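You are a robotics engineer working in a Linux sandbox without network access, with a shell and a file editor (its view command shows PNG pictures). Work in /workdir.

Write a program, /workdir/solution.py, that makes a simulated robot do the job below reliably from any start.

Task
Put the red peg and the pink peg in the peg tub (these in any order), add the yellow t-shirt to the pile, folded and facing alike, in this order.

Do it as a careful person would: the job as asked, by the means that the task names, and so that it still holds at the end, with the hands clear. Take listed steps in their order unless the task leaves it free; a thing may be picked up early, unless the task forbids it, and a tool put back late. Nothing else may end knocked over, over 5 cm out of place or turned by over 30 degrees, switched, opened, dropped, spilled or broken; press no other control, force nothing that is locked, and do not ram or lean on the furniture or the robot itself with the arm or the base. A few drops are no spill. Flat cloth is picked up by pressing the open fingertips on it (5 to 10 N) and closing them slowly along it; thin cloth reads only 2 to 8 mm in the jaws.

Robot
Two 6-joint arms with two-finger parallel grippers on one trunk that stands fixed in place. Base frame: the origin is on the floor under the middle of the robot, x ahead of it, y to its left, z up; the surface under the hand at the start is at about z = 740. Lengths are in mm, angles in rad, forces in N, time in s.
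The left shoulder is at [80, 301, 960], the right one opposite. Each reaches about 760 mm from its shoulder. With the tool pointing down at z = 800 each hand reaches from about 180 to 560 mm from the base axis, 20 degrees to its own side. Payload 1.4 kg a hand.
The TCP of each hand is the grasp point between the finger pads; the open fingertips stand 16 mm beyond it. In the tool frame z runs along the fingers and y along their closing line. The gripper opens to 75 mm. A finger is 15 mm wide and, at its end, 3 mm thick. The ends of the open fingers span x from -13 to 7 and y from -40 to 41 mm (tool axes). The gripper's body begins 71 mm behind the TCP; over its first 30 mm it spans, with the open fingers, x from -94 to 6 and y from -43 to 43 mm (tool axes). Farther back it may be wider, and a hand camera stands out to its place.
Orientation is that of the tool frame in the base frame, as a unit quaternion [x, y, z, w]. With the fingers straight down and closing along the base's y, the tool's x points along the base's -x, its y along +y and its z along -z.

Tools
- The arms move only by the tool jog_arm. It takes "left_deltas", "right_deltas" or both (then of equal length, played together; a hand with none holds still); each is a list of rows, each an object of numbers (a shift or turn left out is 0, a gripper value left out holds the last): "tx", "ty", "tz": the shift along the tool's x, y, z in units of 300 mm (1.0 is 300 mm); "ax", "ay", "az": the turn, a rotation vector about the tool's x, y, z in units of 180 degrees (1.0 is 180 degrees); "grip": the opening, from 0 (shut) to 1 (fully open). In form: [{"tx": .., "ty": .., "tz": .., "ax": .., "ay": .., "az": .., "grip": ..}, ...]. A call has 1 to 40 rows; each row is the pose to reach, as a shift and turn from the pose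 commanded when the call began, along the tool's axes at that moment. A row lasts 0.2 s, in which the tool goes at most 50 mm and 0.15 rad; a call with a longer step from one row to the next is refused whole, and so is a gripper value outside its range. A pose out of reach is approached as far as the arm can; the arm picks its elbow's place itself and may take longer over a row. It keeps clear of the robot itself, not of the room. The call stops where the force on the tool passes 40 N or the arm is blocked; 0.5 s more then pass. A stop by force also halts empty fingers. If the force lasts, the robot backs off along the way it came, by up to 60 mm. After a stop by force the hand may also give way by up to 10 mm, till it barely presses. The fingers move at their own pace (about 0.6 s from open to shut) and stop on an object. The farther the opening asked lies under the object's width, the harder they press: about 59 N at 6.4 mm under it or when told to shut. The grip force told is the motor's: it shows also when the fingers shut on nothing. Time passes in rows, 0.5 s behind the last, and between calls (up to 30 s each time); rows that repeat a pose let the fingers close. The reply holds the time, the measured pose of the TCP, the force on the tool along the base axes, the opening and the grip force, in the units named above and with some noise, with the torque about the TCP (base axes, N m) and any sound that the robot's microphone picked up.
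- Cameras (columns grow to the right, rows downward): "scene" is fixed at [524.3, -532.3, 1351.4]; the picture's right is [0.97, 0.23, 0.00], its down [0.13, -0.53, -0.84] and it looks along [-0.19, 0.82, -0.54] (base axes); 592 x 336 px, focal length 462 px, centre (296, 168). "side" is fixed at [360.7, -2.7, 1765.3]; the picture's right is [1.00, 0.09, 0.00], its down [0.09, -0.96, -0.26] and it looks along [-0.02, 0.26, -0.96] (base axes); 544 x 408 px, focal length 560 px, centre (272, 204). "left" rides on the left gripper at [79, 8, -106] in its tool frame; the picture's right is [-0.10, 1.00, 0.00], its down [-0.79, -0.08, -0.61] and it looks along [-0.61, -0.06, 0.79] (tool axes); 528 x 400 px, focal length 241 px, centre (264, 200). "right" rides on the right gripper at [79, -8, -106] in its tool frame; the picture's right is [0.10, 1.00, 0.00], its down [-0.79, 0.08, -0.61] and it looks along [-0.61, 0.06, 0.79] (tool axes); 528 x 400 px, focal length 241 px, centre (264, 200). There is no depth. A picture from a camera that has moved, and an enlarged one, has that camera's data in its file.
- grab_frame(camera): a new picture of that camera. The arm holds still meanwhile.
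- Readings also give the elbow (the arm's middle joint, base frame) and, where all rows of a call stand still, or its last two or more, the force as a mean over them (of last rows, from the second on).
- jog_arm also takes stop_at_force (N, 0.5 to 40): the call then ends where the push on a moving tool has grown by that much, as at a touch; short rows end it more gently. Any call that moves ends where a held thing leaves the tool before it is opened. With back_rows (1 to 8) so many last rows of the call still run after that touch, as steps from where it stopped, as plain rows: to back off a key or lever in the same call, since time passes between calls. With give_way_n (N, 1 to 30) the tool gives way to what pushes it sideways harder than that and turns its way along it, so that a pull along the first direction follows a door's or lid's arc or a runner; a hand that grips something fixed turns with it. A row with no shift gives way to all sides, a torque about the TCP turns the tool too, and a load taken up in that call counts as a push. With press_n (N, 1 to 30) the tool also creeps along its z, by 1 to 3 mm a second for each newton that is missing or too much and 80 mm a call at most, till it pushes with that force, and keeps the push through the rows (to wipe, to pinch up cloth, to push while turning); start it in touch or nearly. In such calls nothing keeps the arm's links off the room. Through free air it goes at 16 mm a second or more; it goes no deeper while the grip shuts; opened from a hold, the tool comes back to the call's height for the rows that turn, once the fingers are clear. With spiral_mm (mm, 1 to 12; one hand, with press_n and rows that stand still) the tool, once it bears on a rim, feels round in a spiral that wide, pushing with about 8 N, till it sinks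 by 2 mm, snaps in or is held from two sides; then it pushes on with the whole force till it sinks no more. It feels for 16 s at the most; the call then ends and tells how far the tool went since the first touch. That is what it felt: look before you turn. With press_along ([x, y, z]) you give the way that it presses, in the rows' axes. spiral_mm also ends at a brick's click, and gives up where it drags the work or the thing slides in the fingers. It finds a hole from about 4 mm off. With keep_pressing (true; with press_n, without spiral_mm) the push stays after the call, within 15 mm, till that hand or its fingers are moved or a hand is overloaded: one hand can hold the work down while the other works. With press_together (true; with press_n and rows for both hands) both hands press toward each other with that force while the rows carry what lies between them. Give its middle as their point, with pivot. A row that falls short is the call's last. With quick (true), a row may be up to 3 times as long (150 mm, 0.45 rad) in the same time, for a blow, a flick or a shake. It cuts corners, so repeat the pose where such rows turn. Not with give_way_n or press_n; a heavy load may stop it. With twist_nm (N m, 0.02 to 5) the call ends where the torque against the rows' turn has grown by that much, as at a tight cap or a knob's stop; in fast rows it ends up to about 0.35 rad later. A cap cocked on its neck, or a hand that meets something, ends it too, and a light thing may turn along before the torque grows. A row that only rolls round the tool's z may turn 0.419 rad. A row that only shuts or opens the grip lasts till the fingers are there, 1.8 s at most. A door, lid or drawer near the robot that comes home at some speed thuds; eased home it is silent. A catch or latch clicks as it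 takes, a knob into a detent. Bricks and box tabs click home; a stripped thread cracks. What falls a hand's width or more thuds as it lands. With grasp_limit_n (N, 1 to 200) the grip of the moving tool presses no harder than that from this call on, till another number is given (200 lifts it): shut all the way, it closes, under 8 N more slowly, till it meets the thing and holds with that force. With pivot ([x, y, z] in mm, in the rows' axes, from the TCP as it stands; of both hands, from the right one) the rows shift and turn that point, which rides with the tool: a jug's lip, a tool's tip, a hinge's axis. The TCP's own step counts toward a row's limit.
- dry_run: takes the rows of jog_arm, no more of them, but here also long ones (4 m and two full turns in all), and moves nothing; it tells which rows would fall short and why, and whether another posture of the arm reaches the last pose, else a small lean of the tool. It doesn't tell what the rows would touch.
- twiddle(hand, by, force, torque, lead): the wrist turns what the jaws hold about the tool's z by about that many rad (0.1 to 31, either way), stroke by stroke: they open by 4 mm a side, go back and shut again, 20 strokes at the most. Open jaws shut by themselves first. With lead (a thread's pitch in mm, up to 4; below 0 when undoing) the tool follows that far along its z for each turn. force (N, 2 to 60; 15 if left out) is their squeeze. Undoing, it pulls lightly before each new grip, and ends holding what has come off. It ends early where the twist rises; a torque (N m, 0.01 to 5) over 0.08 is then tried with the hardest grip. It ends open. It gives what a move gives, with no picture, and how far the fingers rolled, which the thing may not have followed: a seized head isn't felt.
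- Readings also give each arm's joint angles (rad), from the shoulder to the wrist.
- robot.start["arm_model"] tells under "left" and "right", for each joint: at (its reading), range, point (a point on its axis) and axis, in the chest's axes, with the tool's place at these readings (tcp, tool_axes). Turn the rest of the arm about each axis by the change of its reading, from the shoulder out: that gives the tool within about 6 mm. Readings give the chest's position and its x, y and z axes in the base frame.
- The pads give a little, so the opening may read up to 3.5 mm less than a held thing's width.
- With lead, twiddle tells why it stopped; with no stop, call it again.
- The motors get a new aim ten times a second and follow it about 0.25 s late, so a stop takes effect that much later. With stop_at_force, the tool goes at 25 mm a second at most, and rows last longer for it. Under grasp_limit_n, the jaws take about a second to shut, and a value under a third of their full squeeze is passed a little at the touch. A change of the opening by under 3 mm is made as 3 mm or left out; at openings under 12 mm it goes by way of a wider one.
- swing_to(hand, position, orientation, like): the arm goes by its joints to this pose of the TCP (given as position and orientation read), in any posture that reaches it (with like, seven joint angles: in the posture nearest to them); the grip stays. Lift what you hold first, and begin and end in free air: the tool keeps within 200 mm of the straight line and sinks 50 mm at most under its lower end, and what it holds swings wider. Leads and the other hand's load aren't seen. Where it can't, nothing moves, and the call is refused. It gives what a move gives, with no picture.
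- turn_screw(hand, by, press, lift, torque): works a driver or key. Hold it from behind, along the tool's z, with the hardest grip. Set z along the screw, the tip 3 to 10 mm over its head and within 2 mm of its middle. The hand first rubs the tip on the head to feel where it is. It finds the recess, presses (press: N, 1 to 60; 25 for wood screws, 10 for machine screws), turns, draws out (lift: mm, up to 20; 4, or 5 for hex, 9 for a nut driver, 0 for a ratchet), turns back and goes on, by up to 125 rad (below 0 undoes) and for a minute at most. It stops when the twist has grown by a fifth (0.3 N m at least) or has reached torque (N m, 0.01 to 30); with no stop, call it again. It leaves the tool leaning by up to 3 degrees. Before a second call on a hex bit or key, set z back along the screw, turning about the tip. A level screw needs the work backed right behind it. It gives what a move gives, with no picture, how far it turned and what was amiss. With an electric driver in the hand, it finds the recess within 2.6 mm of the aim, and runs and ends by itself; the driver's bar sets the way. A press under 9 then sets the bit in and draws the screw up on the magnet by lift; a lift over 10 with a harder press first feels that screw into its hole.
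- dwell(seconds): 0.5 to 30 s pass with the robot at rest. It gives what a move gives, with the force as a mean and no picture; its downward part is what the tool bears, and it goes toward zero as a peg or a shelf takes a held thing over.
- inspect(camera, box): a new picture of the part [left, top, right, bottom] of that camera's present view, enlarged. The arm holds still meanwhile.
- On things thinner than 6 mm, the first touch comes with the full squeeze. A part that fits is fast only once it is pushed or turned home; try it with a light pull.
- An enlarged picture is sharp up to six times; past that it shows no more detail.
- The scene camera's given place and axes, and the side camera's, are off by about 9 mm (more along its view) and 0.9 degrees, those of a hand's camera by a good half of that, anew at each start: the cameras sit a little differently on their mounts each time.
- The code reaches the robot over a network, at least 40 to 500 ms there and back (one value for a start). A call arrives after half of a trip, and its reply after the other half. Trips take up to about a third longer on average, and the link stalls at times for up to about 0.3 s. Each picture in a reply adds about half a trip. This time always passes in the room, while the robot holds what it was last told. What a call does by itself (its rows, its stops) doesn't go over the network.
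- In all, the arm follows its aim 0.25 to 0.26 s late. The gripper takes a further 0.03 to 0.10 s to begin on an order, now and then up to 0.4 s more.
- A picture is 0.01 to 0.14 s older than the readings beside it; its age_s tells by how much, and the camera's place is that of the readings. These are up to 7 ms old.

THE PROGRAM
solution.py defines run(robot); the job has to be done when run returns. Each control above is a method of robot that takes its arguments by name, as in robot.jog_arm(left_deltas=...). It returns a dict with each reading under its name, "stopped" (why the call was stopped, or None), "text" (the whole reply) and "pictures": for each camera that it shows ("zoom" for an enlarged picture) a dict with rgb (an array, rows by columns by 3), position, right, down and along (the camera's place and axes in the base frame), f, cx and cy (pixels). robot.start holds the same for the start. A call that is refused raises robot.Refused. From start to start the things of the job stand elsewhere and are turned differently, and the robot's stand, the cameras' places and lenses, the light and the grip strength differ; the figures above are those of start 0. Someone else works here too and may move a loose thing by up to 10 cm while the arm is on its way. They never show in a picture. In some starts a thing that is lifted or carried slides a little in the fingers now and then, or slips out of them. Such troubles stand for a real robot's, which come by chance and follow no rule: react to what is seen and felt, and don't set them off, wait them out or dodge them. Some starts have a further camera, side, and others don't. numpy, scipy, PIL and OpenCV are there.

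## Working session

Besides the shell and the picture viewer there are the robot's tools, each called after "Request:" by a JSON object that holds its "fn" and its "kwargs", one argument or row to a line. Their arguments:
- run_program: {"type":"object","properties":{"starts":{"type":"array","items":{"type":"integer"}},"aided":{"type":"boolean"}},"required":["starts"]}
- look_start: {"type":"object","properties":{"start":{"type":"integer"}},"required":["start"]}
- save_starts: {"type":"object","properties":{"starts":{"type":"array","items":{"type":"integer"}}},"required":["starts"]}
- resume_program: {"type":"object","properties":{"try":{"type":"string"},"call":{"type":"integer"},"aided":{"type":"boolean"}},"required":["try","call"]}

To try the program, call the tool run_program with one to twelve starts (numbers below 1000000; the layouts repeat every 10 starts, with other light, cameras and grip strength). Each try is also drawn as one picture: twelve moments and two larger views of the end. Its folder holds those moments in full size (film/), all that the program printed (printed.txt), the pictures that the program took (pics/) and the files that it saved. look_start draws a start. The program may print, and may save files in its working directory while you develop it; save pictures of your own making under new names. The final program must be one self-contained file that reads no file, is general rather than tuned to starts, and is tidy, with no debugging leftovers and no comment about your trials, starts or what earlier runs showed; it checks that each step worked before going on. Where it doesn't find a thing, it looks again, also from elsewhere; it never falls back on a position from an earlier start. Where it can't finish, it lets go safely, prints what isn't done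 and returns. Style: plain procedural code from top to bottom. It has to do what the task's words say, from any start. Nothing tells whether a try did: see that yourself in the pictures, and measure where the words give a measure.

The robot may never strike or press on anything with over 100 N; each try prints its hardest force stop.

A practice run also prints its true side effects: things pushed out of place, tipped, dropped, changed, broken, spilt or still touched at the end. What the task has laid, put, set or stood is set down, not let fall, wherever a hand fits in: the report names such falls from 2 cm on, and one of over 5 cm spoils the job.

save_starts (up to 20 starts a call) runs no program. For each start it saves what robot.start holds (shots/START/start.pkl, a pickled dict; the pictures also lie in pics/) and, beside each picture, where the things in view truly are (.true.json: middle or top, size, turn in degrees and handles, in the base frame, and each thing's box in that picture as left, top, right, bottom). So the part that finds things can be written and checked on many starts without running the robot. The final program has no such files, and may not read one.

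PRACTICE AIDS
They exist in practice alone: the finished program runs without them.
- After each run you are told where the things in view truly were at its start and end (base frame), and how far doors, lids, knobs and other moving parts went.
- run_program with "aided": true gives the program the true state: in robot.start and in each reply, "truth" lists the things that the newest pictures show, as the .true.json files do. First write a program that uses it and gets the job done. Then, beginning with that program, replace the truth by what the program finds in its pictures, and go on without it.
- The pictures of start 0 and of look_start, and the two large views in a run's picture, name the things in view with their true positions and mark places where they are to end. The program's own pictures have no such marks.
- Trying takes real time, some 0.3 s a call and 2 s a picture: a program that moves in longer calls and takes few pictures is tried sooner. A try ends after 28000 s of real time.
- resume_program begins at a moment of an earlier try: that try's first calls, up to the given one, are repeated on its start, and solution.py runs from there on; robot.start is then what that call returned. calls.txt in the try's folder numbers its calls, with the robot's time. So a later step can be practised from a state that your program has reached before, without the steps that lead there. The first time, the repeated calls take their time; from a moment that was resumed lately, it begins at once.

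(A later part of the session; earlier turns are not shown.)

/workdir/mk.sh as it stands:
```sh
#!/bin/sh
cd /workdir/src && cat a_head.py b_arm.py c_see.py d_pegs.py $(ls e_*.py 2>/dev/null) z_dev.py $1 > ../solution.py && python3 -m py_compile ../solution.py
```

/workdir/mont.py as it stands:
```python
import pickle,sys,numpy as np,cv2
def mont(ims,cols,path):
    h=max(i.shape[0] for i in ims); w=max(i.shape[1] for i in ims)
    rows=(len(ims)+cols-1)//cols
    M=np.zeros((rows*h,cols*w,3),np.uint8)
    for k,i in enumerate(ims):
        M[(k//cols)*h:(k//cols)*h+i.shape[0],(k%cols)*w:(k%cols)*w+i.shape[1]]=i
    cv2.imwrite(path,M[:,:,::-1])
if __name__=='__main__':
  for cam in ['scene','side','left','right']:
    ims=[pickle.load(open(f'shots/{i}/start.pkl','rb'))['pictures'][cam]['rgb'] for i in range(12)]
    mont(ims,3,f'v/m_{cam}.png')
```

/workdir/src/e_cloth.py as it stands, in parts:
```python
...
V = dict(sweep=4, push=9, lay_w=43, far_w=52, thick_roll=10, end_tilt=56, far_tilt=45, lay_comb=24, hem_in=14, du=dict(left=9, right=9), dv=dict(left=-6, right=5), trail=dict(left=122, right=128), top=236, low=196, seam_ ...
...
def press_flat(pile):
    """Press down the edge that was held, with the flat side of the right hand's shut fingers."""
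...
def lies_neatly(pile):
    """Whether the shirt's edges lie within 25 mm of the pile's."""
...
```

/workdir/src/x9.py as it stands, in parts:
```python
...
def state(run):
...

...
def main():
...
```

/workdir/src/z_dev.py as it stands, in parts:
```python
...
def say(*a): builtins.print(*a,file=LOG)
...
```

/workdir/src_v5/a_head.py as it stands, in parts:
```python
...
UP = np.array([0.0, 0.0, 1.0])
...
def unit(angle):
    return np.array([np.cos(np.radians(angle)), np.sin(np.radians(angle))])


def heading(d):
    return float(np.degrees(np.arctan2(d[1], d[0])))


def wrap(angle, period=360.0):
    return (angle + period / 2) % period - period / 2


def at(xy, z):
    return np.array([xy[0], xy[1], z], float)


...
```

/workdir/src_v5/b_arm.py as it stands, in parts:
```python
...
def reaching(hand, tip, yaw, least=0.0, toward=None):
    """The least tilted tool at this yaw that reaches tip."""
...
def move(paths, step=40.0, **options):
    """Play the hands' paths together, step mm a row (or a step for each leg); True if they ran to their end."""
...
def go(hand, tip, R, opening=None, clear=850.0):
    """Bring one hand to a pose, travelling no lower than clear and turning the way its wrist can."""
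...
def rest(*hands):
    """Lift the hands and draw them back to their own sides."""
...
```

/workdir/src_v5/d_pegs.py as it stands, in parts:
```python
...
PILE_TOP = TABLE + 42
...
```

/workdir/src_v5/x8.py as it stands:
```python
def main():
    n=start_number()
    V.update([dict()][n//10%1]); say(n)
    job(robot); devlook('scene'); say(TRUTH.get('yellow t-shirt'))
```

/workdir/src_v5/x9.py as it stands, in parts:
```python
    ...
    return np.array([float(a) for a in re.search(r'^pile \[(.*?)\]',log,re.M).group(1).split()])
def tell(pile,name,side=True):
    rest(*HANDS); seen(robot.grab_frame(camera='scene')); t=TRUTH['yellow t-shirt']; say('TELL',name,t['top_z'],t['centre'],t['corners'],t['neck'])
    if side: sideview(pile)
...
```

View /workdir/v/p.png

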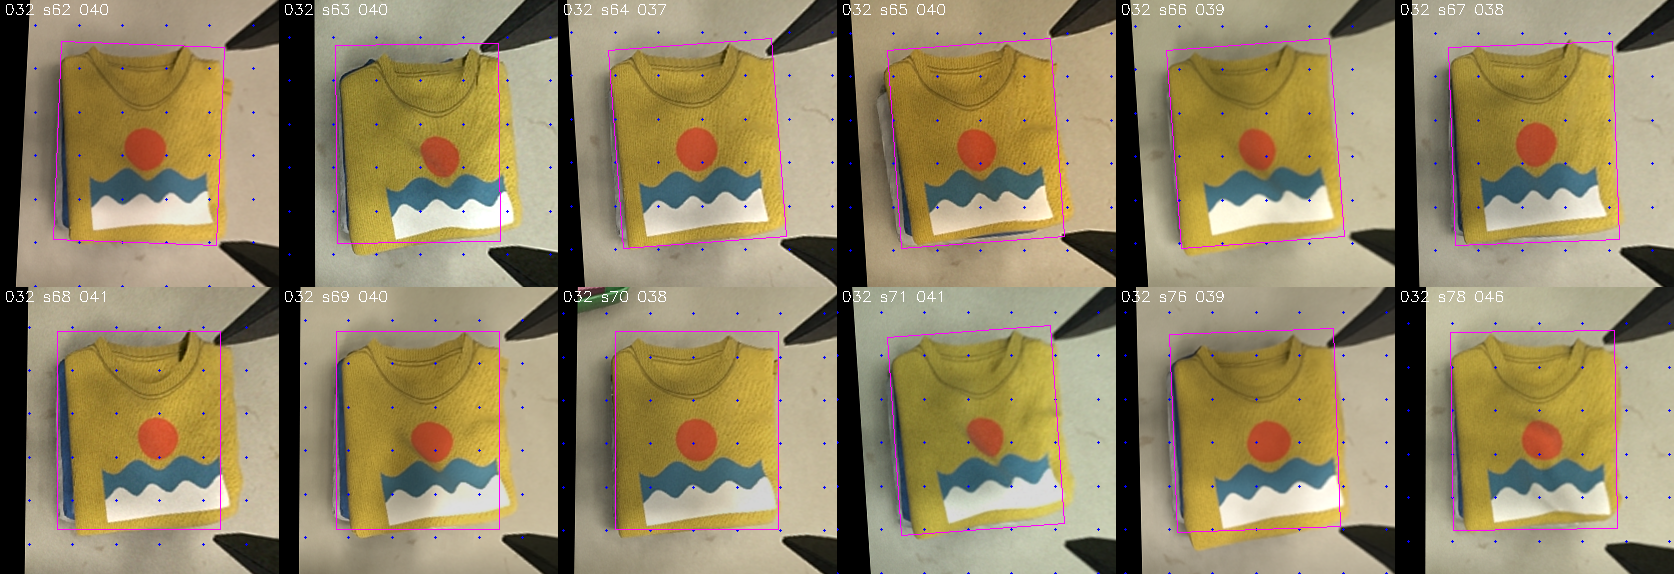

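```bash
cd /workdir; for d in runs/032_start*; do echo ${d#runs/032_} $(grep -E "^TELL (laid|pressed|end)" $d/log.txt | sed -E 's/ neck.*centre/ /; s/ corners.*//; s/TELL //' | tr '\n' '|') $(grep -E "^(placed|bundle)" $d/log.txt | tail -n 2 | sed -E 's/edge.*//; s/bundle \[.*\] //'); done; python3 - <<'EOF'
s=open('/workdir/src/x9.py').read()
s=s[:s.index('def tell(')]+'''
def nudge(pile,shift,push,ahead):
    way=unit(pile[2]+heading(shift)); yaw=wrap(heading(way)+30,180)-30
    p=at(pile[:2]+way*ahead,PILE_TOP+12); R=reaching('left',p+UP*50,yaw)
    go('left',p+UP*55,R,75.0)
    move({'left':[(p+UP*20,R,None),(p+UP*6,R,None),(p,R,None,-UP*push)]},step=(12,5,3))
    q=p+at(way*np.linalg.norm(shift),0)
    move({'left':[(q,R,None,-UP*push),(q,R,None,-UP*push)]},step=4)
    move({'left':[(q+UP*50,R,None)]},step=10)
    rest('left'); tell(str(shift)); lies_neatly(pile)
def main():
    pile=state('027_start40'); say('pile',pile)
    V['pats']=(-88,-45); press_flat(pile); tell('pressed'); lies_neatly(pile)
    nudge(pile,np.array([0,14]),3,45)
    nudge(pile,np.array([14,0]),3,40)
    nudge(pile,np.array([0,-14]),3,45)
'''
open('/workdir/src/x9.py','w').write(s)
EOF
./mk.sh x9.py
```

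```text
start62 laid 823.0 [-11. -2.]|pressed 816.0 [-11. -3.]|end 816.0 [-10. -2.]| length 224.0 placed [ 1. -8. -6. -4.]
start63 laid 829.0 [-13. -8.]|pressed 816.0 [-14. -10.]|end 816.0 [-15. -9.]| length 221.0 placed [ -8. -16. -19. -9.]
start64 laid 824.0 [-9. 3.]|pressed 812.0 [-10. 2.]|end 812.0 [-9. 11.]| length 225.0 placed [ 3. -8. 2. -3.]
start65 laid 827.0 [-6. 0.]|pressed 814.0 [-7. -1.]|end 814.0 [-8. 4.]| length 227.0 placed [ 8. -7. -6. 2.]
start66 laid 821.0 [-12. 4.]|pressed 815.0 [-13. 3.]|end 815.0 [-13. 14.]| length 226.0 placed [ -4. -11. 3. -2.]
start67 laid 826.0 [-7. 0.]|pressed 814.0 [-8. -1.]|end 814.0 [-8. 5.]| length 224.0 placed [ 6. -5. 1. -4.]
start68 laid 817.0 [-11. -15.]|pressed 811.0 [-12. -16.]|end 811.0 [-12. -15.]| length 221.0 placed [ -2. -9. -19. -13.]
start69 laid 822.0 [-12. -9.]|pressed 816.0 [-13. -11.]|end 816.0 [-14. -9.]| length 220.0 placed [ -3. -11. -13. -10.]
start70 laid 822.0 [-15. 4.]|pressed 816.0 [-16. 3.]|end 816.0 [-16. 15.]| length 222.0 placed [ -4. -12. 4. 2.]
start71 laid 832.0 [-9. -6.]|pressed 815.0 [-9. -9.]|end 815.0 [-9. -7.]| length 227.0 placed [ 0. -9. -8. -7.]
start76 laid 823.0 [-21. -5.]|pressed 814.0 [-22. -6.]|end 814.0 [-22. -6.]| length 224.0 placed [-15. -15. -6. -8.]
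start78 laid 830.0 [-10. -3.]|pressed 815.0 [-11. -4.]|end 815.0 [-11. -4.]| length 221.0 placed [ 3. -12. -3. -3.]
```

Request:
{"fn": "resume_program", "kwargs": {
  "try": "027_start40",
  "call": 183,
  "aided": true
}}

```text
start 40: the program ran to its end; ended at 445 s after 36 calls; force stops 0; side effects: tee pile was pushed out of place; picture: runs/033_start40/film.png
truly, at the start (base frame, mm): red peg middle [286.0, 262.0, 748.0], turned -32.0 degrees; peg tub middle [622.0, 402.0, 757.0], turned -75.0 degrees; pink peg middle [454.0, 266.0, 748.0], turned -16.0 degrees; yellow t-shirt middle [491.0, 50.0, 742.0], its own corners (two of the hem, then the upper outer ends) [[259.0, -117.0, 742.0], [260.0, 216.0, 742.0], [606.0, 302.0, 743.0], [606.0, -203.0, 743.0]], the middle of its top edge [694.0, 50.0, 742.0], 100% lying open; folded blue t-shirt middle [376.0, 452.0, 771.0], turned -88.0 degrees; folded white t-shirt middle [374.0, 456.0, 750.0], turned -91.0 degrees; side panel middle [285.0, -345.0, 768.0], turned -90.0 degrees; side panel middle [337.0, -345.0, 768.0], turned -90.0 degrees; green roof middle [425.0, -341.0, 750.0], turned -90.0 degrees
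truly, at the end (base frame, mm): red peg middle [639.0, 405.0, 752.0], turned 107.0 degrees; peg tub middle [622.0, 402.0, 757.0], turned -75.0 degrees; pink peg middle [621.0, 403.0, 752.0], turned 101.0 degrees; yellow t-shirt middle [418.0, 249.0, 794.0], its own corners (two of the hem, then the upper outer ends) [[519.0, 275.0, 783.0], [521.0, 211.0, 788.0], [455.0, 295.0, 800.0], [440.0, 331.0, 799.0]], the middle of its top edge [530.0, 266.0, 786.0], 27% lying open; side panel middle [285.0, -345.0, 768.0], turned -90.0 degrees; side panel middle [337.0, -345.0, 768.0], turned -90.0 degrees; long bench middle [295.0, -500.0, 749.0], turned -90.0 degrees; green roof middle [425.0, -341.0, 750.0], turned -90.0 degrees; folded blue t-shirt middle [423.0, 250.0, 771.0], turned -89.0 degrees; folded white t-shirt middle [423.0, 258.0, 750.0], turned -89.0 degrees; long bench middle [295.0, -615.0, 749.0], turned -90.0 degrees; floor board middle [548.0, -445.0, 779.0], turned -90.0 degrees; driver seat middle [295.0, -710.0, 757.0], turned -90.0 degrees; windscreen frame middle [295.0, -765.0, 768.0], turned -90.0 degrees
```

```bash
cd /workdir; cut -c1-200 runs/033_start40/log.txt | grep -E "TELL|nudge|placed|Error|Trace"; python3 rr.py 4 0.85 -165,165,-160,160,797 033 placed
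```

```text
TELL pressed 822.0 neck [107.  15.] centre [-5.  0.] corners [[-87, -84], [82, -103], [100, 94], [-113, 70]] ends [[95, 23], [97, -39], [32, 45], [18, 80]] 0.27
placed [ 6. -2. -2. -3.]
  nudge:1333 t=399.1 r=173 |l [421 287 795] e[ 2 -2  1] F[0 0 5] w75.2 
  nudge:1335 t=400.8 r=207 |l [424 297 794] e[ 5 -6  0] F[ 8 -4  1] w75.2 
  nudge:1336 t=402.4 r=230 |l [421 300 847] e[ 2 -3  3] F[-1 -2 -4] w75.2 
TELL [ 0 14] 823.0 neck [107.  16.] centre [-5.  0.] corners [[-88, -83], [83, -102], [100, 95], [-113, 70]] ends [[95, 23], [97, -38], [32, 45], [18, 82]] 0.27
placed [ 7. -3. -3. -3.]
  nudge:1333 t=417.5 r=266 |l [464 245 797] e[5 1 3] F[1 0 5] w75.2 
  nudge:1335 t=419.2 r=302 |l [471 244 796] e[-2  0  2] F[-14   0   1] w75.2 
  nudge:1336 t=420.9 r=319 |l [475 244 847] e[2 0 3] F[ 0  0 -5] w75.2 
TELL [14  0] 822.0 neck [108.  17.] centre [-5.  0.] corners [[-88, -82], [83, -102], [100, 95], [-112, 70]] ends [[96, 23], [97, -38], [33, 45], [18, 82]] 0.27
placed [ 8. -2. -2. -1.]
  nudge:1333 t=432.3 r=343 |l [422 198 795] e[ 3 -1  1] F[1 1 4] w75.2 
  nudge:1335 t=434.0 r=383 |l [421 187 796] e[2 2 2] F[-7  5  3] w75.2 
  nudge:1336 t=435.7 r=400 |l [423 184 848] e[ 4 -1  4] F[ 0  1 -5] w75.2 
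TELL [  0 -14] 822.0 neck [107.  14.] centre [-5. -1.] corners [[-90, -86], [83, -106], [100, 93], [-112, 70]] ends [[96, 23], [97, -41], [33, 44], [18, 81]] 0.27
placed [ 7. -3. -4. -2.]
4
```

View /workdir/v/p.png

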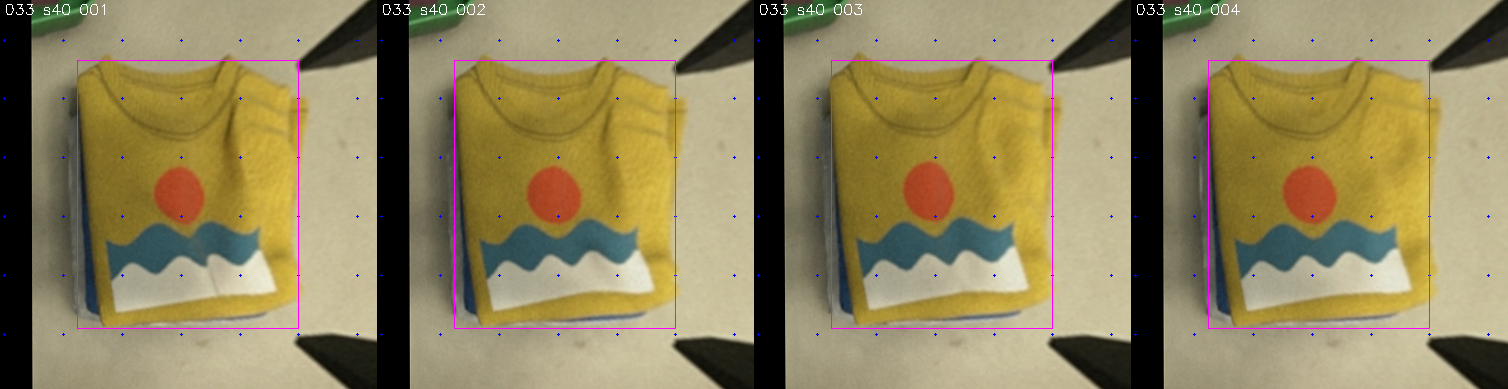

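```bash
cd /workdir; ls; ls src; wc -l src/*.py; cat mk.sh; cat src/x8.py; cat src/z_dev.py
```

```text
__pycache__
clear.py
e1.py
e2.py
e3.py
e4.py
e5.py
e6.py
e7.py
e8.py
kin.py
lib.py
mk.sh
mock.py
mont.py
pb.py
pics
poses.pkl
pv.py
rect.py
rr.py
runs
rv.py
sa.py
see.py
shots
sm.sh
solution.py
src
src_v1
src_v2
src_v3
src_v4
src_v5
start0
summ.py
sv.py
sz.py
t1.py
t10.py
t11.py
t2.py
t3.py
t4.py
t5.py
t6.py
t7.py
t8.py
t9.py
v
vv.py
a_head.py
b_arm.py
c_see.py
d_pegs.py
e_cloth.py
x1.py
x2.py
x3.py
x4.py
x5.py
x6.py
x7.py
x8.py
x9.py
z_dev.py
  120 src/a_head.py
  250 src/b_arm.py
  270 src/c_see.py
  183 src/d_pegs.py
  446 src/e_cloth.py
    7 src/x1.py
   25 src/x2.py
   19 src/x3.py
   23 src/x4.py
   38 src/x5.py
   19 src/x6.py
   26 src/x7.py
    4 src/x8.py
   28 src/x9.py
   46 src/z_dev.py
 1504 total
#!/bin/sh
cd /workdir/src && cat a_head.py b_arm.py c_see.py d_pegs.py $(ls e_*.py 2>/dev/null) z_dev.py $1 > ../solution.py && python3 -m py_compile ../solution.py
def main():
    n=start_number()
    V.update([dict(),dict(skew=7,far_u=174,du=dict(left=11,right=6))][(n+1)%2]); say(n,V)
    job(robot); tell('end')

import time, pickle, traceback
T0=time.time(); LOG=open('log.txt','w',buffering=1); NP=[0]; TRUTH={}
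np.set_printoptions(suppress=True,linewidth=200)
import builtins
def say(*a): builtins.print(*a,file=LOG)
print=say
def trace(paths):
    import sys
    s=f"  {sys._getframe(2).f_code.co_name}:{sys._getframe(2).f_lineno} t={now['time']} r={time.time()-T0:.0f}"
    for h in paths:
        p=pose(h)[0]; s+=f" |{h[0]} {p.round().astype(int)} e{(p-arms[h]['aim'][0]).round().astype(int)} F{np.round(now[h+'_force']).astype(int)} w{now[h+'_grip_width']}"
    say(s,now['stopped'] or '')
    for l in now['text'].split('\n'):
        if l and not l.startswith(('time','left_','right_','chest','left joints','right joints','truth','stops so far','stopped')): say('    >',l[:300])
def seen(reply):
    for t in reply.get('truth',[]): TRUTH[t['name']]=t
_as_view=as_view
def as_view(camera,picture):
    v=_as_view(camera,picture); NP[0]+=1
    c,R=camera_pose(v); pickle.dump(dict(v,place=c,axes=R,link=None,raw={k:v[k] for k in('place','axes','link')},truth=dict(TRUTH)),open(f'view{NP[0]:03d}_{camera}.pkl','wb')); say(f'  view{NP[0]:03d}_{camera}')
    return v
def shirt_truth():
    t=TRUTH.get('yellow t-shirt')
    if t: say('   truth',np.array(t['own_corners']).astype(int).tolist(),t['neck'],t['top_z'])
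job=run
def sideview(near):
    rest('left'); go('right',at(to_base(near,(0,-215)),860),tool(near[2]+80,35)); look('right'); say('sideview'); rest('right')
def run(the_robot):
    global robot
    robot=the_robot; seen(robot.start)
    try: main()
    except Exception: say(traceback.format_exc())
def devlook(*cams):
    for c in cams:
        if c in robot.start['pictures']: seen(robot.grab_frame(camera=c))
    shirt_truth()
def start_number():
    import os,re
    m=re.search(r'start(\d+)',os.getcwd()); say('cwd',os.getcwd())
    return int(m.group(1)) if m else int(sum(robot.start['left_position'])*10)

def tell(name):
    if 'truth' not in robot.start: return
    seen(robot.grab_frame(camera='scene')); t=TRUTH['yellow t-shirt']; b=TRUTH['folded blue t-shirt']; f=np.array([*b['centre'][:2],b['yaw']+90])
    say('TELL',name,t['top_z'],'neck',to_frame(f,t['neck']).round(),'centre',to_frame(f,t['centre']).round(),'corners',to_frame(f,t['corners']).round().astype(int).tolist(),'ends',to_frame(f,t['own_corners']).round().astype(int).tolist(),t['lies_open'])
```

```bash
cd /workdir; cat src/a_head.py src/b_arm.py
```

```text
"""Put two pegs in the peg tub, then fold the yellow t-shirt and lay it on the pile.

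Lengths are in mm and angles in degrees unless a name says otherwise. A hand's pose is
that of its fingertips, in the base frame, after the correction found by calibrate().
"""
from collections import namedtuple

import cv2
import numpy as np

HANDS = ("left", "right")
SIDE = {"left": 1, "right": -1}
TABLE = 740.0
CLOTH = TABLE + 2
UP = np.array([0.0, 0.0, 1.0])

# The robot: the fingertip in the tool frame, and per joint its dead band (which grows with
# the arm's reach), how far it droops past its command, its unread sag and its stiffness.
TIP = np.array([5.0, 0.0, 16.0])
PLAY = np.radians([0.43, 0.46, 1.1, 1.4, 0.85, 1.0])
PLAY_PER_REACH = np.radians([0.0, 0.29, 0.0, 0.0, 0.0, 0.0]) / 100
DROOP = np.radians([0.0, 0.2, 0.22, 0.0, 0.0, 0.0])
SAG = np.radians([0.0, -0.08, 0.0, -0.6, -0.55, -0.6]) / 100
CAMERA = np.array([79.0, 0.0, -106.0])
CLEAR_VIEW = np.array([-0.29, 0.0, 0.96])
STIFFNESS = np.array([160.0, 160.0, 160.0, 30.0, 30.0, 20.0]) * 1000

# The flat t-shirt: u runs from the hem to the collar, v to the left of its middle.
HEM_CORNER = np.array([0.0, 166.5])
CUFF_CORNER = np.array([341.0, 261.0])
COLLAR = 449.0
HALF_OUTLINE = np.array([HEM_CORNER, (265, 166.5), (250, 205), CUFF_CORNER, (401, 156),
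                         (438, 66), (COLLAR, 54), (437, 34), (434, 0)])
OUTLINE = np.vstack([HALF_OUTLINE[:-1] * [1, -1], HALF_OUTLINE[::-1]])

UNKNOWN, BARE, YELLOW, GREEN, RED, PINK, BLUE, OTHER = range(8)

robot = None
now = {}
arms = {}
whites = {}


class Failed(Exception):
    """A step did not work, or cannot be done."""


# ---------------------------------------------------------------- geometry

def unit(angle):
    return np.array([np.cos(np.radians(angle)), np.sin(np.radians(angle))])


def heading(d):
    return float(np.degrees(np.arctan2(d[1], d[0])))


def wrap(angle, period=360.0):
    return (angle + period / 2) % period - period / 2


def at(xy, z):
    return np.array([xy[0], xy[1], z], float)


def rotation(vector):
    return cv2.Rodrigues(np.asarray(vector, float))[0]


def rotation_vector(R):
    w = np.array([R[2, 1] - R[1, 2], R[0, 2] - R[2, 0], R[1, 0] - R[0, 1]]) / 2
    size = np.linalg.norm(w)
    return w * np.arctan2(size, (np.trace(R) - 1) / 2) / max(size, 1e-12)


def from_quaternion(q):
    v = np.array(q[:3], float)
    size = np.linalg.norm(v)
    return rotation(v * 2 * np.arctan2(size, q[3]) / max(size, 1e-12))


def swing(tilt, toward):
    """The rotation that swings the tips of fingers that point down by tilt toward a heading."""
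    return rotation(at(np.radians(tilt) * unit(toward - 90), 0))


def tool(yaw, tilt=0.0, toward=None):
    """Fingers down, closing across yaw, their tips swung out by tilt (toward yaw if not told)."""
    return swing(tilt, yaw if toward is None else toward) @ rotation(np.radians(yaw) * UP) @ np.diag([-1.0, 1.0, -1.0])


def to_base(frame, uv):
    """A frame on the table is (x, y, angle)."""
    return np.asarray(uv, float) @ np.array([unit(frame[2]), unit(frame[2] + 90)]) + frame[:2]


def to_frame(frame, xy):
    return (np.asarray(xy, float)[..., :2] - frame[:2]) @ np.array([unit(frame[2]), unit(frame[2] + 90)]).T


def offsets(points, polygon):
    """Signed distances of points from a polygon's edge."""
    sides = np.roll(polygon, -1, 0) - polygon
    d = points[:, None] - polygon
    d = d - np.clip((d * sides).sum(2) / (sides ** 2).sum(1), 0, 1)[..., None] * sides
    k = (d ** 2).sum(2).argmin(1)
    d, sides = d[np.arange(len(d)), k], sides[k]
    return np.linalg.norm(d, axis=1) * np.sign(d[:, 0] * sides[:, 1] - d[:, 1] * sides[:, 0])


def robust_fit(residuals, start, spread, scales):
    """Gauss-Newton with outliers weighted down and a normal prior around the start."""
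    x = np.zeros(len(start))
    for scale in scales:
        e = residuals(start + x * spread)
        J = np.array([residuals(start + (x + d) * spread) - e for d in np.eye(len(x)) * 0.02]).T / 0.02
        w = 0.4 / (scale ** 2 + e ** 2)
        x = x - np.linalg.solve(J.T @ (J * w[:, None]) + np.eye(len(x)), J.T @ (w * e) + x)
    return start + x * spread


# ---------------------------------------------------------------- arms

def set_up_arms():
    now.update(robot.start if "left_position" in robot.start else robot.dwell(seconds=0.5))
    origin, axes = np.array(now["chest position"]), np.array(now["chest axes"])
    for hand in HANDS:
        model = robot.start["arm_model"][hand]
        limits = np.array(model["range"], float)
        used = limits[:, 1] - limits[:, 0] > 0.1
        axis = np.array(model["axis"])[used] @ axes
        u, _, v = np.linalg.svd((np.array(model["tool_axes"]) @ axes).T)
        arms[hand] = {
            "used": used, "limits": limits[used], "at": np.array(model["at"])[used],
            "point": np.array(model["point"])[used] @ axes + origin,
            "axis": axis / np.linalg.norm(axis, axis=1)[:, None],
            "tcp": np.array(model["tcp"]) @ axes + origin, "tool": u @ v,
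            "fix": np.zeros(12), "opening": 75.0,
        }
        restart_from_reading(hand)


def joints(hand):
    return np.array(now[hand + "_joint angles"])[arms[hand]["used"]]


def chain(hand, q):
    """The TCP, the tool's axes, and the joints' points and axes, at the angles q."""
    arm = arms[hand]
    R, shift, points, axes = np.eye(3), np.zeros(3), [], []
    for point, axis, by in zip(arm["point"], arm["axis"], q - arm["at"]):
        points.append(R @ point + shift)
        axes.append(R @ axis)
        turn = rotation(axis * by)
        shift, R = shift + R @ (point - turn @ point), R @ turn
    return R @ arm["tcp"] + shift, R @ arm["tool"], np.array(points), np.array(axes)


def corrected(link, fix):
    """Where fingertips and tool truly are, with the joints' zero errors and their sag."""
    tcp, R, points, axes = link
    tip = tcp + R @ TIP
    lever = np.cross(axes, tcp + R @ [10, 0, -100] - points)[:, 2]
    error = fix[:6] + SAG * lever
    return tip + error @ np.cross(axes, tip - points), rotation(error @ axes) @ R


def pose(hand):
    return corrected(chain(hand, joints(hand)), arms[hand]["fix"])


def solve_joints(hand, tip, R, q):
    """Joint readings near q that put the fingertips at this pose, or None."""
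    arm = arms[hand]
    for _ in range(40):
        link = chain(hand, q)
        got, got_R = corrected(link, arm["fix"])
        error = np.r_[tip - got, 200 * rotation_vector(R @ got_R.T)]
        if np.linalg.norm(error) < 0.3:
            return q
        J = np.vstack([np.cross(link[3], got - link[2]).T, 200 * link[3].T])
        step = J.T @ np.linalg.solve(J @ J.T + 50 * np.eye(6), error)
        q = q + step * min(1.0, 0.4 / np.abs(step).max())
        q = np.clip(q, arm["limits"][:, 0] + 0.05, arm["limits"][:, 1] - 0.05)
    return None


def outward(hand, place):
    return heading(np.asarray(place[:2]) - arms[hand]["point"][0][:2])


def can_reach(hand, tip, R):
    """Whether the arm gets there with its elbow still well bent."""
    guess = np.array([np.radians(outward(hand, tip)), 0.5, 1.3, 1.0, 1.57, 0.0])
    q = solve_joints(hand, tip, R, guess)
    return (q is not None and q[2] > 0.75 - np.arccos(min(-R[2, 2], 1)) / 3
            and abs(q[3]) < arms[hand]["limits"][3, 1] - 0.1)


def reaching(hand, tip, yaw, least=0.0, toward=None):
    """The least tilted tool at this yaw that reaches tip."""
    for tilt in np.arange(least, 86, 2.0):
        R = tool(yaw, tilt, outward(hand, tip) if toward is None else toward)
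        if can_reach(hand, tip, R):
            return R
    raise Failed(f"the {hand} hand cannot reach {np.round(tip)}")


def leaned(hand, tip, R, near):
    """This pose and its joints, the tool leaning outward if the arm is too short for it otherwise."""
    for lean in range(0, 40, 2):
        axes = swing(lean, outward(hand, tip)) @ R
        q = solve_joints(hand, tip, axes, near)
        if q is not None and q[2] > 0.42:
            return (tip, axes), q
    raise Failed(f"the {hand} hand cannot reach {np.round(tip)}")


def command(hand, q, lead, push):
    """The pose to send so that the joints come to q from the side that lead tells, the fingertips pushing."""
    tcp, R, points, axes = chain(hand, q)
    play = PLAY + PLAY_PER_REACH * np.linalg.norm((tcp - points[0])[:2])
    load = np.cross(axes, tcp + R @ TIP - points) @ push / STIFFNESS
    limits = arms[hand]["limits"]
    return chain(hand, np.clip(q + play * lead - DROOP + load, limits[:, 0] + 0.01, limits[:, 1] - 0.01))[:2]


def aim_at_reading(hand):
    arms[hand].update(q=joints(hand), aim=pose(hand), lead=np.zeros(6), push=np.zeros(3))


def restart_from_reading(hand):
    aim_at_reading(hand)
    arms[hand]["sent"] = chain(hand, joints(hand))[:2]


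def fell_short(hand, within):
    """Whether the hand is off its aim; if so, it goes on from where it is."""
    arm = arms[hand]
    if np.linalg.norm(pose(hand)[0] - arm["aim"][0]) <= within:
        return False
    arm.update(q=joints(hand), aim=pose(hand), sent=command(hand, joints(hand), arm["lead"], arm["push"]))
    return True


def plan(paths, step):
    """Cut the paths into rows. Gives per hand a list of its states, one a row.

    A path is a list of (tip, tool, opening) or (tip, tool, opening, force to push with); None keeps a
    value. Each joint is commanded ahead of its motion by its dead band.
    """
    state = {h: {k: arms[h][k] for k in ("aim", "q", "lead", "push", "opening", "sent")} for h in paths}
    rows = {h: [] for h in paths}
    for goals, longest in zip(zip(*paths.values()), np.resize(step, 99)):
        legs, count = {}, 1
        for hand, (tip, R, opening, *push) in zip(paths, goals):
            old = state[hand]
            shift = np.zeros(3) if tip is None else np.asarray(tip, float) - old["aim"][0]
            turn = np.zeros(3) if R is None else rotation_vector(R @ old["aim"][1].T)
            legs[hand] = (old, shift, turn, old["opening"] if opening is None else opening, push[0] if push else np.zeros(3))
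            count = max(count, int(np.ceil(max(np.linalg.norm(shift) / longest, np.linalg.norm(turn) / 0.125) - 1e-6)))
        for part in np.arange(1, count + 1) / count:
            new = {}
            for hand, (old, shift, turn, opening, push) in legs.items():
                aim, q = leaned(hand, old["aim"][0] + shift * part, rotation(turn * part) @ old["aim"][1], state[hand]["q"])
                lead = np.clip(state[hand]["lead"] + (q - state[hand]["q"]) / 0.004, -1, 1)
                push = old["push"] + (push - old["push"]) * part
                new[hand] = dict(aim=aim, q=q, lead=lead, push=push, opening=opening, sent=command(hand, q, lead, push))
            add_rows(rows, state, new)
            state = new
    return rows


def add_rows(rows, last, new):
    """Add one step, split up where it is longer than a row may be."""
    gaps = {h: (new[h]["sent"][0] - last[h]["sent"][0],
                rotation_vector(new[h]["sent"][1] @ last[h]["sent"][1].T)) for h in new}
    count = 1 + int(max(max(np.linalg.norm(d) / 49, np.linalg.norm(r) / 0.147) for d, r in gaps.values()))
    for hand, (shift, turn) in gaps.items():
        tcp, R = last[hand]["sent"]
        for part in np.arange(1, count + 1) / count:
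            rows[hand].append(dict(new[hand], sent=(tcp + shift * part, rotation(turn * part) @ R)))


def as_deltas(hand, rows):
    tcp, R = arms[hand]["sent"]
    deltas = []
    for row in rows:
        values = np.r_[R.T @ (row["sent"][0] - tcp) / 300, rotation_vector(R.T @ row["sent"][1]) / np.pi,
                       row["opening"] / 75]
        deltas.append(dict(zip(("tx", "ty", "tz", "ax", "ay", "az", "grip"), map(float, values))))
    return deltas


def move(paths, step=40.0, **options):
    """Play the hands' paths together, step mm a row (or a step for each leg); True if they ran to their end."""
    rows = plan(paths, step)
    while any(rows.values()):
        batch = {h: rows[h][:40] for h in rows}
        rows = {h: rows[h][40:] for h in rows}
        now.update(robot.jog_arm(**{h + "_deltas": as_deltas(h, batch[h]) for h in batch}, **options))
        for hand in batch:
            arms[hand].update(batch[hand][-1])
        trace(paths)  #dev
        if now["stopped"]:
            for hand in batch:
                restart_from_reading(hand)
            return False
        if "out of reach" in now["text"] and any([fell_short(hand, 15) for hand in batch]):
            return False
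    return True


def is_clear(paths):
    """Whether the paths can be played without an arm meeting the robot."""
    try:
        rows = plan(paths, 60.0)
    except Failed:
        return False
    picked = np.unique(np.linspace(0, len(rows[next(iter(rows))]) - 1, 12).round().astype(int))
    reply = robot.dry_run(**{h + "_deltas": as_deltas(h, [rows[h][i] for i in picked]) for h in rows})
    if "short" in reply["text"]: say("  dry", reply["text"][:260])  #dev
    return "short" not in reply["text"]


def settle(hands, within=3.5):
    """Take out what friction has left between the aim and the reading."""
    for _ in range(2):
        paths = {h: [(*arms[h]["aim"], None)] for h in hands
                 if np.linalg.norm(pose(h)[0] - arms[h]["aim"][0]) > within}
        if not paths:
            return
        for hand in paths:
            aim_at_reading(hand)
        move(paths)


def go(hand, tip, R, opening=None, clear=850.0):
    """Bring one hand to a pose, travelling no lower than clear and turning the way its wrist can."""
    here, here_R = arms[hand]["aim"]
    path = [(tip, R, opening)]
    if np.linalg.norm(tip[:2] - here[:2]) > 40:
        if tip[2] < clear:
            path.insert(0, (at(tip, clear), R, opening))
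        rolls = [wrap(heading(-axes[:2, 0]) - outward(hand, p)) for p, axes in ((here, here_R), (tip, R))]
        if abs(rolls[0] - rolls[1]) > 90:
            middle = at((here + tip) / 2, max(clear, (here[2] + tip[2]) / 2))
            path.insert(0, (middle, reaching(hand, middle, outward(hand, middle) + np.mean(rolls)), opening))
        if here[2] < clear - 20:
            path.insert(0, (at(here, clear), None, None))
    if not move({hand: path}):
        raise Failed(f"the {hand} hand was held up on its way")


def resting(hand):
    place = arms[hand]["point"][0][:2] + [210, SIDE[hand] * 60]
    return at(place, 930), tool(SIDE[hand] * 10), None


def rest(*hands):
    """Lift the hands and draw them back to their own sides."""
    paths = {}
    for hand in hands:
        tip = arms[hand]["aim"][0]
        lift = max(870 - tip[2], 0)
        paths[hand] = [(tip + at(-unit(outward(hand, tip)) * lift / 3 * (tip[0] > 400), lift), None, None), resting(hand)]
    if not move(paths):
        raise Failed("a hand was held up on its way back")
    for hand in hands:
        fell_short(hand, 8)
```

```bash
cd /workdir; cat src/c_see.py
```

```text
# ---------------------------------------------------------------- pictures

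def camera_pose(view, fix=None):
    """The place and axes of a view's camera; a hand's camera with its arm's correction."""
    if view["link"] is None:
        return view["place"], view["axes"]
    fix = arms[view["camera"]]["fix"] if fix is None else fix
    tip, R = corrected(view["link"], fix)
    return tip + R @ (view["place"] + fix[9:12] - TIP), R @ rotation(fix[6:9]) @ view["axes"]


def project(view, points):
    place, axes = camera_pose(view)
    d = (points - place) @ axes
    return d[..., :2] / np.maximum(d[..., 2:], 1e-3) * view["f"] + view["centre"]


def on_plane(view, pixels, z, fix=None):
    """Where the pixels' rays meet the height z, and about how many mm a pixel spans there."""
    place, axes = camera_pose(view, fix)
    rays = np.c_[(pixels - view["centre"]) / view["f"], np.ones(len(pixels))] @ axes.T
    down = np.maximum(-rays[:, 2], 0.02)
    depth = (place[2] - z) / down
    span = depth * np.sqrt(np.linalg.norm(rays, axis=1) / down) / view["f"]
    return place[:2] + rays[:, :2] * depth[:, None], span


def hand_mask(view, opening):
    """The pixels of a hand camera that its own gripper covers."""
    mask = np.zeros(view["rgb"].shape[:2], np.uint8)
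    tip, R = corrected(view["link"], arms[view["camera"]]["fix"])
    half = opening / 2
    parts = [[(x, s * y, z) for s in (-1, 1) for x, y, z in ((8, 70, -64), (-94, 70, -100), (20, 60, -90))]]
    for s in (-1, 1):
        parts.append([(x, s * (half + y), z) for x, y, z in
                      ((8, -2, 17), (8, 6, 17), (10, -3, -68), (10, 30, -52), (-35, -3, -68), (-14, -2, 17))])
    for part in parts:
        corners = project(view, tip + (np.array(part) - TIP) @ R.T)
        cv2.fillConvexPoly(mask, cv2.convexHull(np.clip(corners, -3000, 3000).astype(np.int32)), 1)
    return mask > 0


def table_colour(view):
    """The colour of the bare table in this camera, which serves as its white."""
    grid = np.mgrid[260:740:10, -250:620:10].reshape(2, -1).T
    u, v = project(view, np.c_[grid, np.full(len(grid), TABLE)]).astype(int).T
    rows, columns = view["rgb"].shape[:2]
    inside = (u >= 0) & (u < columns) & (v >= 0) & (v < rows)
    colours = cv2.blur(view["rgb"], (3, 3))[v[inside], u[inside]] + 1.0
    colours = colours[(colours.min(1) > 0.6 * colours.max(1)) & (colours.max(1) < 250)]
    if len(colours) < 30:
        return np.array([1.03, 1.0, 0.85])
    colours = colours[colours.sum(1) >= np.median(colours.sum(1))]
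    return np.median(colours / colours[:, 1:2], axis=0)


def colour_labels(rgb, white):
    image = cv2.GaussianBlur(rgb.astype(np.float32), (0, 0), 0.7) / white + 4
    a, b = np.log(image[..., 0] / image[..., 1]), np.log(image[..., 2] / image[..., 1])
    chroma, hue, light = np.hypot(a, b), np.degrees(np.arctan2(b, a)), image.max(2)
    labels = np.where(chroma < 0.38, BARE, OTHER).astype(np.uint8)
    for label, least, first, last in ((OTHER, 0.2, -160, -115), (YELLOW, 0.38, -100, -65), (GREEN, 0.5, -165, -125),
                                      (RED, 0.38, -25, 14), (PINK, 0.25, 20, 50), (BLUE, 0.3, 115, 170)):
        labels[(chroma > least) & (hue > first) & (hue < last)] = label
    labels[light < 0.22 * np.percentile(light, 80)] = UNKNOWN
    return labels


def as_view(camera, picture):
    view = {"camera": camera, "rgb": picture["rgb"], "f": picture["f"], "link": None,
            "centre": np.array([picture["cx"], picture["cy"]]), "place": np.array(picture["position"], float),
            "axes": np.array([picture["right"], picture["down"], picture["along"]], float).T}
    if camera in HANDS:
        R = from_quaternion(now[camera + "_orientation"])
        view.update(link=chain(camera, joints(camera)), axes=R.T @ view["axes"],
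                    place=(view["place"] - now[camera + "_position"]) @ R)
    if camera not in whites:
        whites[camera] = table_colour(view)
    view["labels"] = colour_labels(view["rgb"], whites[camera])
    if camera in HANDS:
        view["labels"][hand_mask(view, now[camera + "_grip_width"])] = UNKNOWN
    return view


def look(camera):
    if camera in HANDS:
        now.update(robot.dwell(seconds=0.5))
    reply = robot.grab_frame(camera=camera)
    seen(reply)  #dev
    return as_view(camera, reply["pictures"][camera])


def viewpoint(hand, place, yaw, height):
    """The pose at this height from which the hand's camera has a place in clear view."""
    for tilt in np.arange(0, 50, 3.0):
        R = tool(yaw, tilt, outward(hand, place))
        camera, ray = R @ (CAMERA - TIP), R @ CLEAR_VIEW
        tip = at(place[:2] - camera[:2] - ray[:2] * (TABLE + 15 - height - camera[2]) / ray[2], height)
        if can_reach(hand, tip, R):
            return tip, R
    raise Failed(f"the {hand} hand cannot look at {np.round(place[:2])}")


def look_from_above(hand, place, yaw, height):
    go(hand, *viewpoint(hand, place, yaw, height), 75.0 if arms[hand]["opening"] else None)
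    return look(hand)


def top_view(view, frame, box, z):
    """The labels on a 1 mm grid over box = (first u, last u, first v, last v) of a frame, at height z."""
    uv = np.moveaxis(np.mgrid[box[0]:box[1], box[2]:box[3]], 0, -1) + 0.5
    xy = to_base(frame, uv)
    pixels = project(view, np.dstack([xy, np.full(xy.shape[:2], z)])) - 0.5
    return cv2.remap(view["labels"], np.clip(pixels, -9, 9000).astype(np.float32), None, cv2.INTER_NEAREST)


def blobs(mask, bridge):
    """The connected parts of a mask, gaps and holes closed, as arrays of grid points; largest first."""
    kernel = cv2.getStructuringElement(cv2.MORPH_ELLIPSE, (bridge, bridge))
    closed = cv2.morphologyEx(mask.astype(np.uint8), cv2.MORPH_CLOSE, kernel)
    found = []
    for contour in cv2.findContours(closed, cv2.RETR_EXTERNAL, cv2.CHAIN_APPROX_SIMPLE)[0]:
        if cv2.contourArea(contour) > 150:
            found.append(np.argwhere(cv2.drawContours(np.zeros_like(closed), [contour], 0, 1, -1)) + 0.5)
    return sorted(found, key=len, reverse=True)


def rectangle(points):
    """The smallest rectangle round the points, as (x, y, angle of its length, length, width)."""
    (x, y), (a, b), angle = cv2.minAreaRect(points.astype(np.float32))
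    return np.array([x, y, wrap(angle + (90 if b > a else 0), 180), max(a, b), min(a, b)])


def find_things(view, colours, z, bridge):
    """The patches of a colour, or of several together, on the table, as arrays of base (x, y)."""
    box = (180, 860, -260, 740)
    labels = top_view(view, np.zeros(3), box, z)
    return [points + [box[0], box[2]] for points in blobs(np.isin(labels, colours), bridge)]


def cloth_edge(view, most):
    """Pixels along which yellow meets the bare table."""
    labels, near = view["labels"], np.ones((3, 3), np.uint8)
    yellow, bare = (labels == YELLOW).astype(np.uint8), (labels == BARE).astype(np.uint8)
    yellow = cv2.morphologyEx(yellow, cv2.MORPH_OPEN, np.ones((5, 5), np.uint8))
    edge = (yellow & cv2.dilate(bare, near)) | (bare & cv2.dilate(yellow, near))
    edge &= cv2.erode((labels == YELLOW).astype(np.uint8) | bare, np.ones((5, 5), np.uint8), borderValue=0)
    pixels = np.argwhere(edge)[:, ::-1] + 0.5
    return pixels[np.linspace(0, len(pixels) - 1, min(most, len(pixels))).astype(int)]


# ---------------------------------------------------------------- finding the shirt, calibration

def search_shirt(views):
    """The flat shirt's frame, roughly, from any views: the placing of the outline that covers most yellow."""
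    box, cell = (40, 940, -500, 700), 10
    votes = 0
    for view in views:
        labels = top_view(view, np.zeros(3), box, CLOTH)
        votes = votes + cv2.resize((labels == YELLOW) - 0.5 * (labels == BARE), None, fx=1 / cell, fy=1 / cell,
                                   interpolation=cv2.INTER_AREA)
    best, middle = (0.0, None), np.array([225.0, 0.0])
    for angle in range(-180, 180, 5):
        shape = to_base(np.array([320, 320, angle]), OUTLINE - middle) / cell
        mask = cv2.fillPoly(np.zeros((64, 64), np.float32), [shape[:, ::-1].round().astype(np.int32)], 1)
        score = cv2.filter2D(np.clip(votes, -1, 1), -1, mask / mask.sum(), borderType=cv2.BORDER_CONSTANT)
        if score.max() > best[0]:
            place = (np.array(np.unravel_index(score.argmax(), score.shape)) + 0.5) * cell + [box[0], box[2]]
            best = score.max(), np.r_[place - unit(angle) * middle[0], angle]
    return best[1] if best[0] > 0.5 else None


def shirt_edge(view, frame, most):
    """The cloth's edge pixels that lie near the outline in this frame, and are seen sharply."""
    pixels = cloth_edge(view, 2000)
    points, span = on_plane(view, pixels, CLOTH)
    pixels = pixels[(np.abs(offsets(to_frame(frame, points), OUTLINE)) < 25 + 15 * span) & (span < 3.2)]
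    return pixels[np.linspace(0, len(pixels) - 1, min(most, len(pixels))).astype(int)]


def fit_shirt(views, frame, side=-1):
    """The shirt's frame fitted to the edges seen (for side 1, to its left ones), and the share that it explains."""
    points = np.vstack([on_plane(v, shirt_edge(v, frame, 300), CLOTH)[0] for v in views])
    if side > 0:
        points = points[to_frame(frame, points)[:, 1] > -40]
    if len(points) < 40:
        return frame, 0.0
    frame = robust_fit(lambda f: offsets(to_frame(f, points), OUTLINE), frame, np.array([50, 50, 15]),
                       (30, 20, 12, 8, 5, 3, 3))
    return frame, float(np.mean(np.abs(offsets(to_frame(frame, points), OUTLINE)) < 7))


def find_fingertips(views):
    """The open fingertips in the tool frame and in the picture: they alone stay dark in all views."""
    light = np.max([cv2.GaussianBlur(v["rgb"].max(2) / np.percentile(v["rgb"].max(2), 80), (0, 0), 0.7)
                    for v in views], axis=0)
    points = np.array([[5.5, -40.2, 16], [5.5, 40.2, 16]])
    d = (points - views[0]["place"]) @ views[0]["axes"]
    found = []
    for u, v in (d[:, :2] / d[:, 2:] * views[0]["f"] + views[0]["centre"] - 25).astype(int):
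        patch = light[v:v + 55, u:u + 50]
        dark = patch < (np.percentile(patch, 3) + np.percentile(patch, 80)) / 2
        _, parts, sizes, _ = cv2.connectedComponentsWithStats(dark.astype(np.uint8))
        rows, columns = np.nonzero(parts == 1 + sizes[1:, cv2.CC_STAT_AREA].argmax())
        found.append((u + columns[rows <= rows.min() + 1].mean() + 0.5, v + rows.min()))
    return points, np.array(found)


def calibration_views(frame):
    """Each hand looks at the shirt from high up and from where it will later work."""
    views = {}
    x, y = to_base(frame, (225, 0)) - [225, 0]
    for hand, s in SIDE.items():
        views[hand] = []
        for dx, dy, z, yaw, tilt, toward in ((60, 160, 990, -15, 10, None), (190, 110, 990, -90, 14, None),
                                             (270, 210, 860, 10, 22, 10), (170, 60, 920, 45, 10, None),
                                             (60, -90, 860, -55, 27, -55)):
            tip = np.array([max(x + dx, 300), np.clip(y, -50, 110) + s * dy, z])
            go(hand, tip, reaching(hand, tip, s * yaw, tilt, None if toward is None else s * toward), 75.0)
            views[hand].append(look(hand))
        rest(hand)
    return views


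def calibrate(views, frame):
    """Fit the joints' zero errors, the cameras' mounts and the shirt's frame so that all views agree."""
    edges = {h: [shirt_edge(v, frame, 90) for v in views[h]] for h in HANDS}
    tips = {h: find_fingertips(views[h]) for h in HANDS}

    def misfits(x):
        found = []
        for hand, fix in zip(HANDS, x[:24].reshape(2, 12)):
            for view, pixels in zip(views[hand], edges[hand]):
                points, span = on_plane(view, pixels, CLOTH, fix)
                found.append(offsets(to_frame(x[24:], points), OUTLINE) / (0.6 * span + 0.25))
            view = views[hand][0]
            d = (tips[hand][0] - view["place"] - fix[9:12]) @ rotation(fix[6:9]) @ view["axes"]
            found.append(np.tile((d[:, :2] / d[:, 2:] * view["f"] + view["centre"] - tips[hand][1]).ravel(), 12))
        return found

    spread = np.repeat([0.012, 0.04, 0.008, 4.5], 3)
    x = robust_fit(lambda x: np.concatenate(misfits(x)), np.r_[np.zeros(24), frame],
                   np.r_[spread, spread, 30, 30, 8], (20, 12, 8, 5, 3, 2, 2, 2))
    errors = [np.median(np.abs(e)) for e in misfits(x) if len(e) > 20]
    say("calibration", np.round(errors, 1), x[24:].round(1), np.degrees(x[:6]).round(1), np.degrees(x[12:18]).round(1))  #dev
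    if len(errors) < 9 or np.mean(np.array(errors) < 3) < 0.85:
        return None
    for hand, fix in zip(HANDS, x[:24].reshape(2, 12)):
        arms[hand]["fix"] = fix
        arms[hand]["aim"] = corrected(chain(hand, arms[hand]["q"]), fix)
    return x[24:]


def find_shirt_and_calibrate():
    views = [as_view(camera, picture) for camera, picture in robot.start["pictures"].items()]
    rest(*HANDS)
    for attempt in range(3):
        frame = search_shirt(views)
        if frame is not None:
            frame = fit_shirt(views, frame)[0]
            frame = calibrate(calibration_views(frame), frame)
        if frame is not None:
            return frame
        views = [look("scene")]
        for hand, s in SIDE.items():
            views.append(look_from_above(hand, np.array([440 + 30 * attempt, 80 + s * 80]), -s * 70, 1000))
            rest(hand)
    raise Failed("the flat yellow t-shirt was not found")
```

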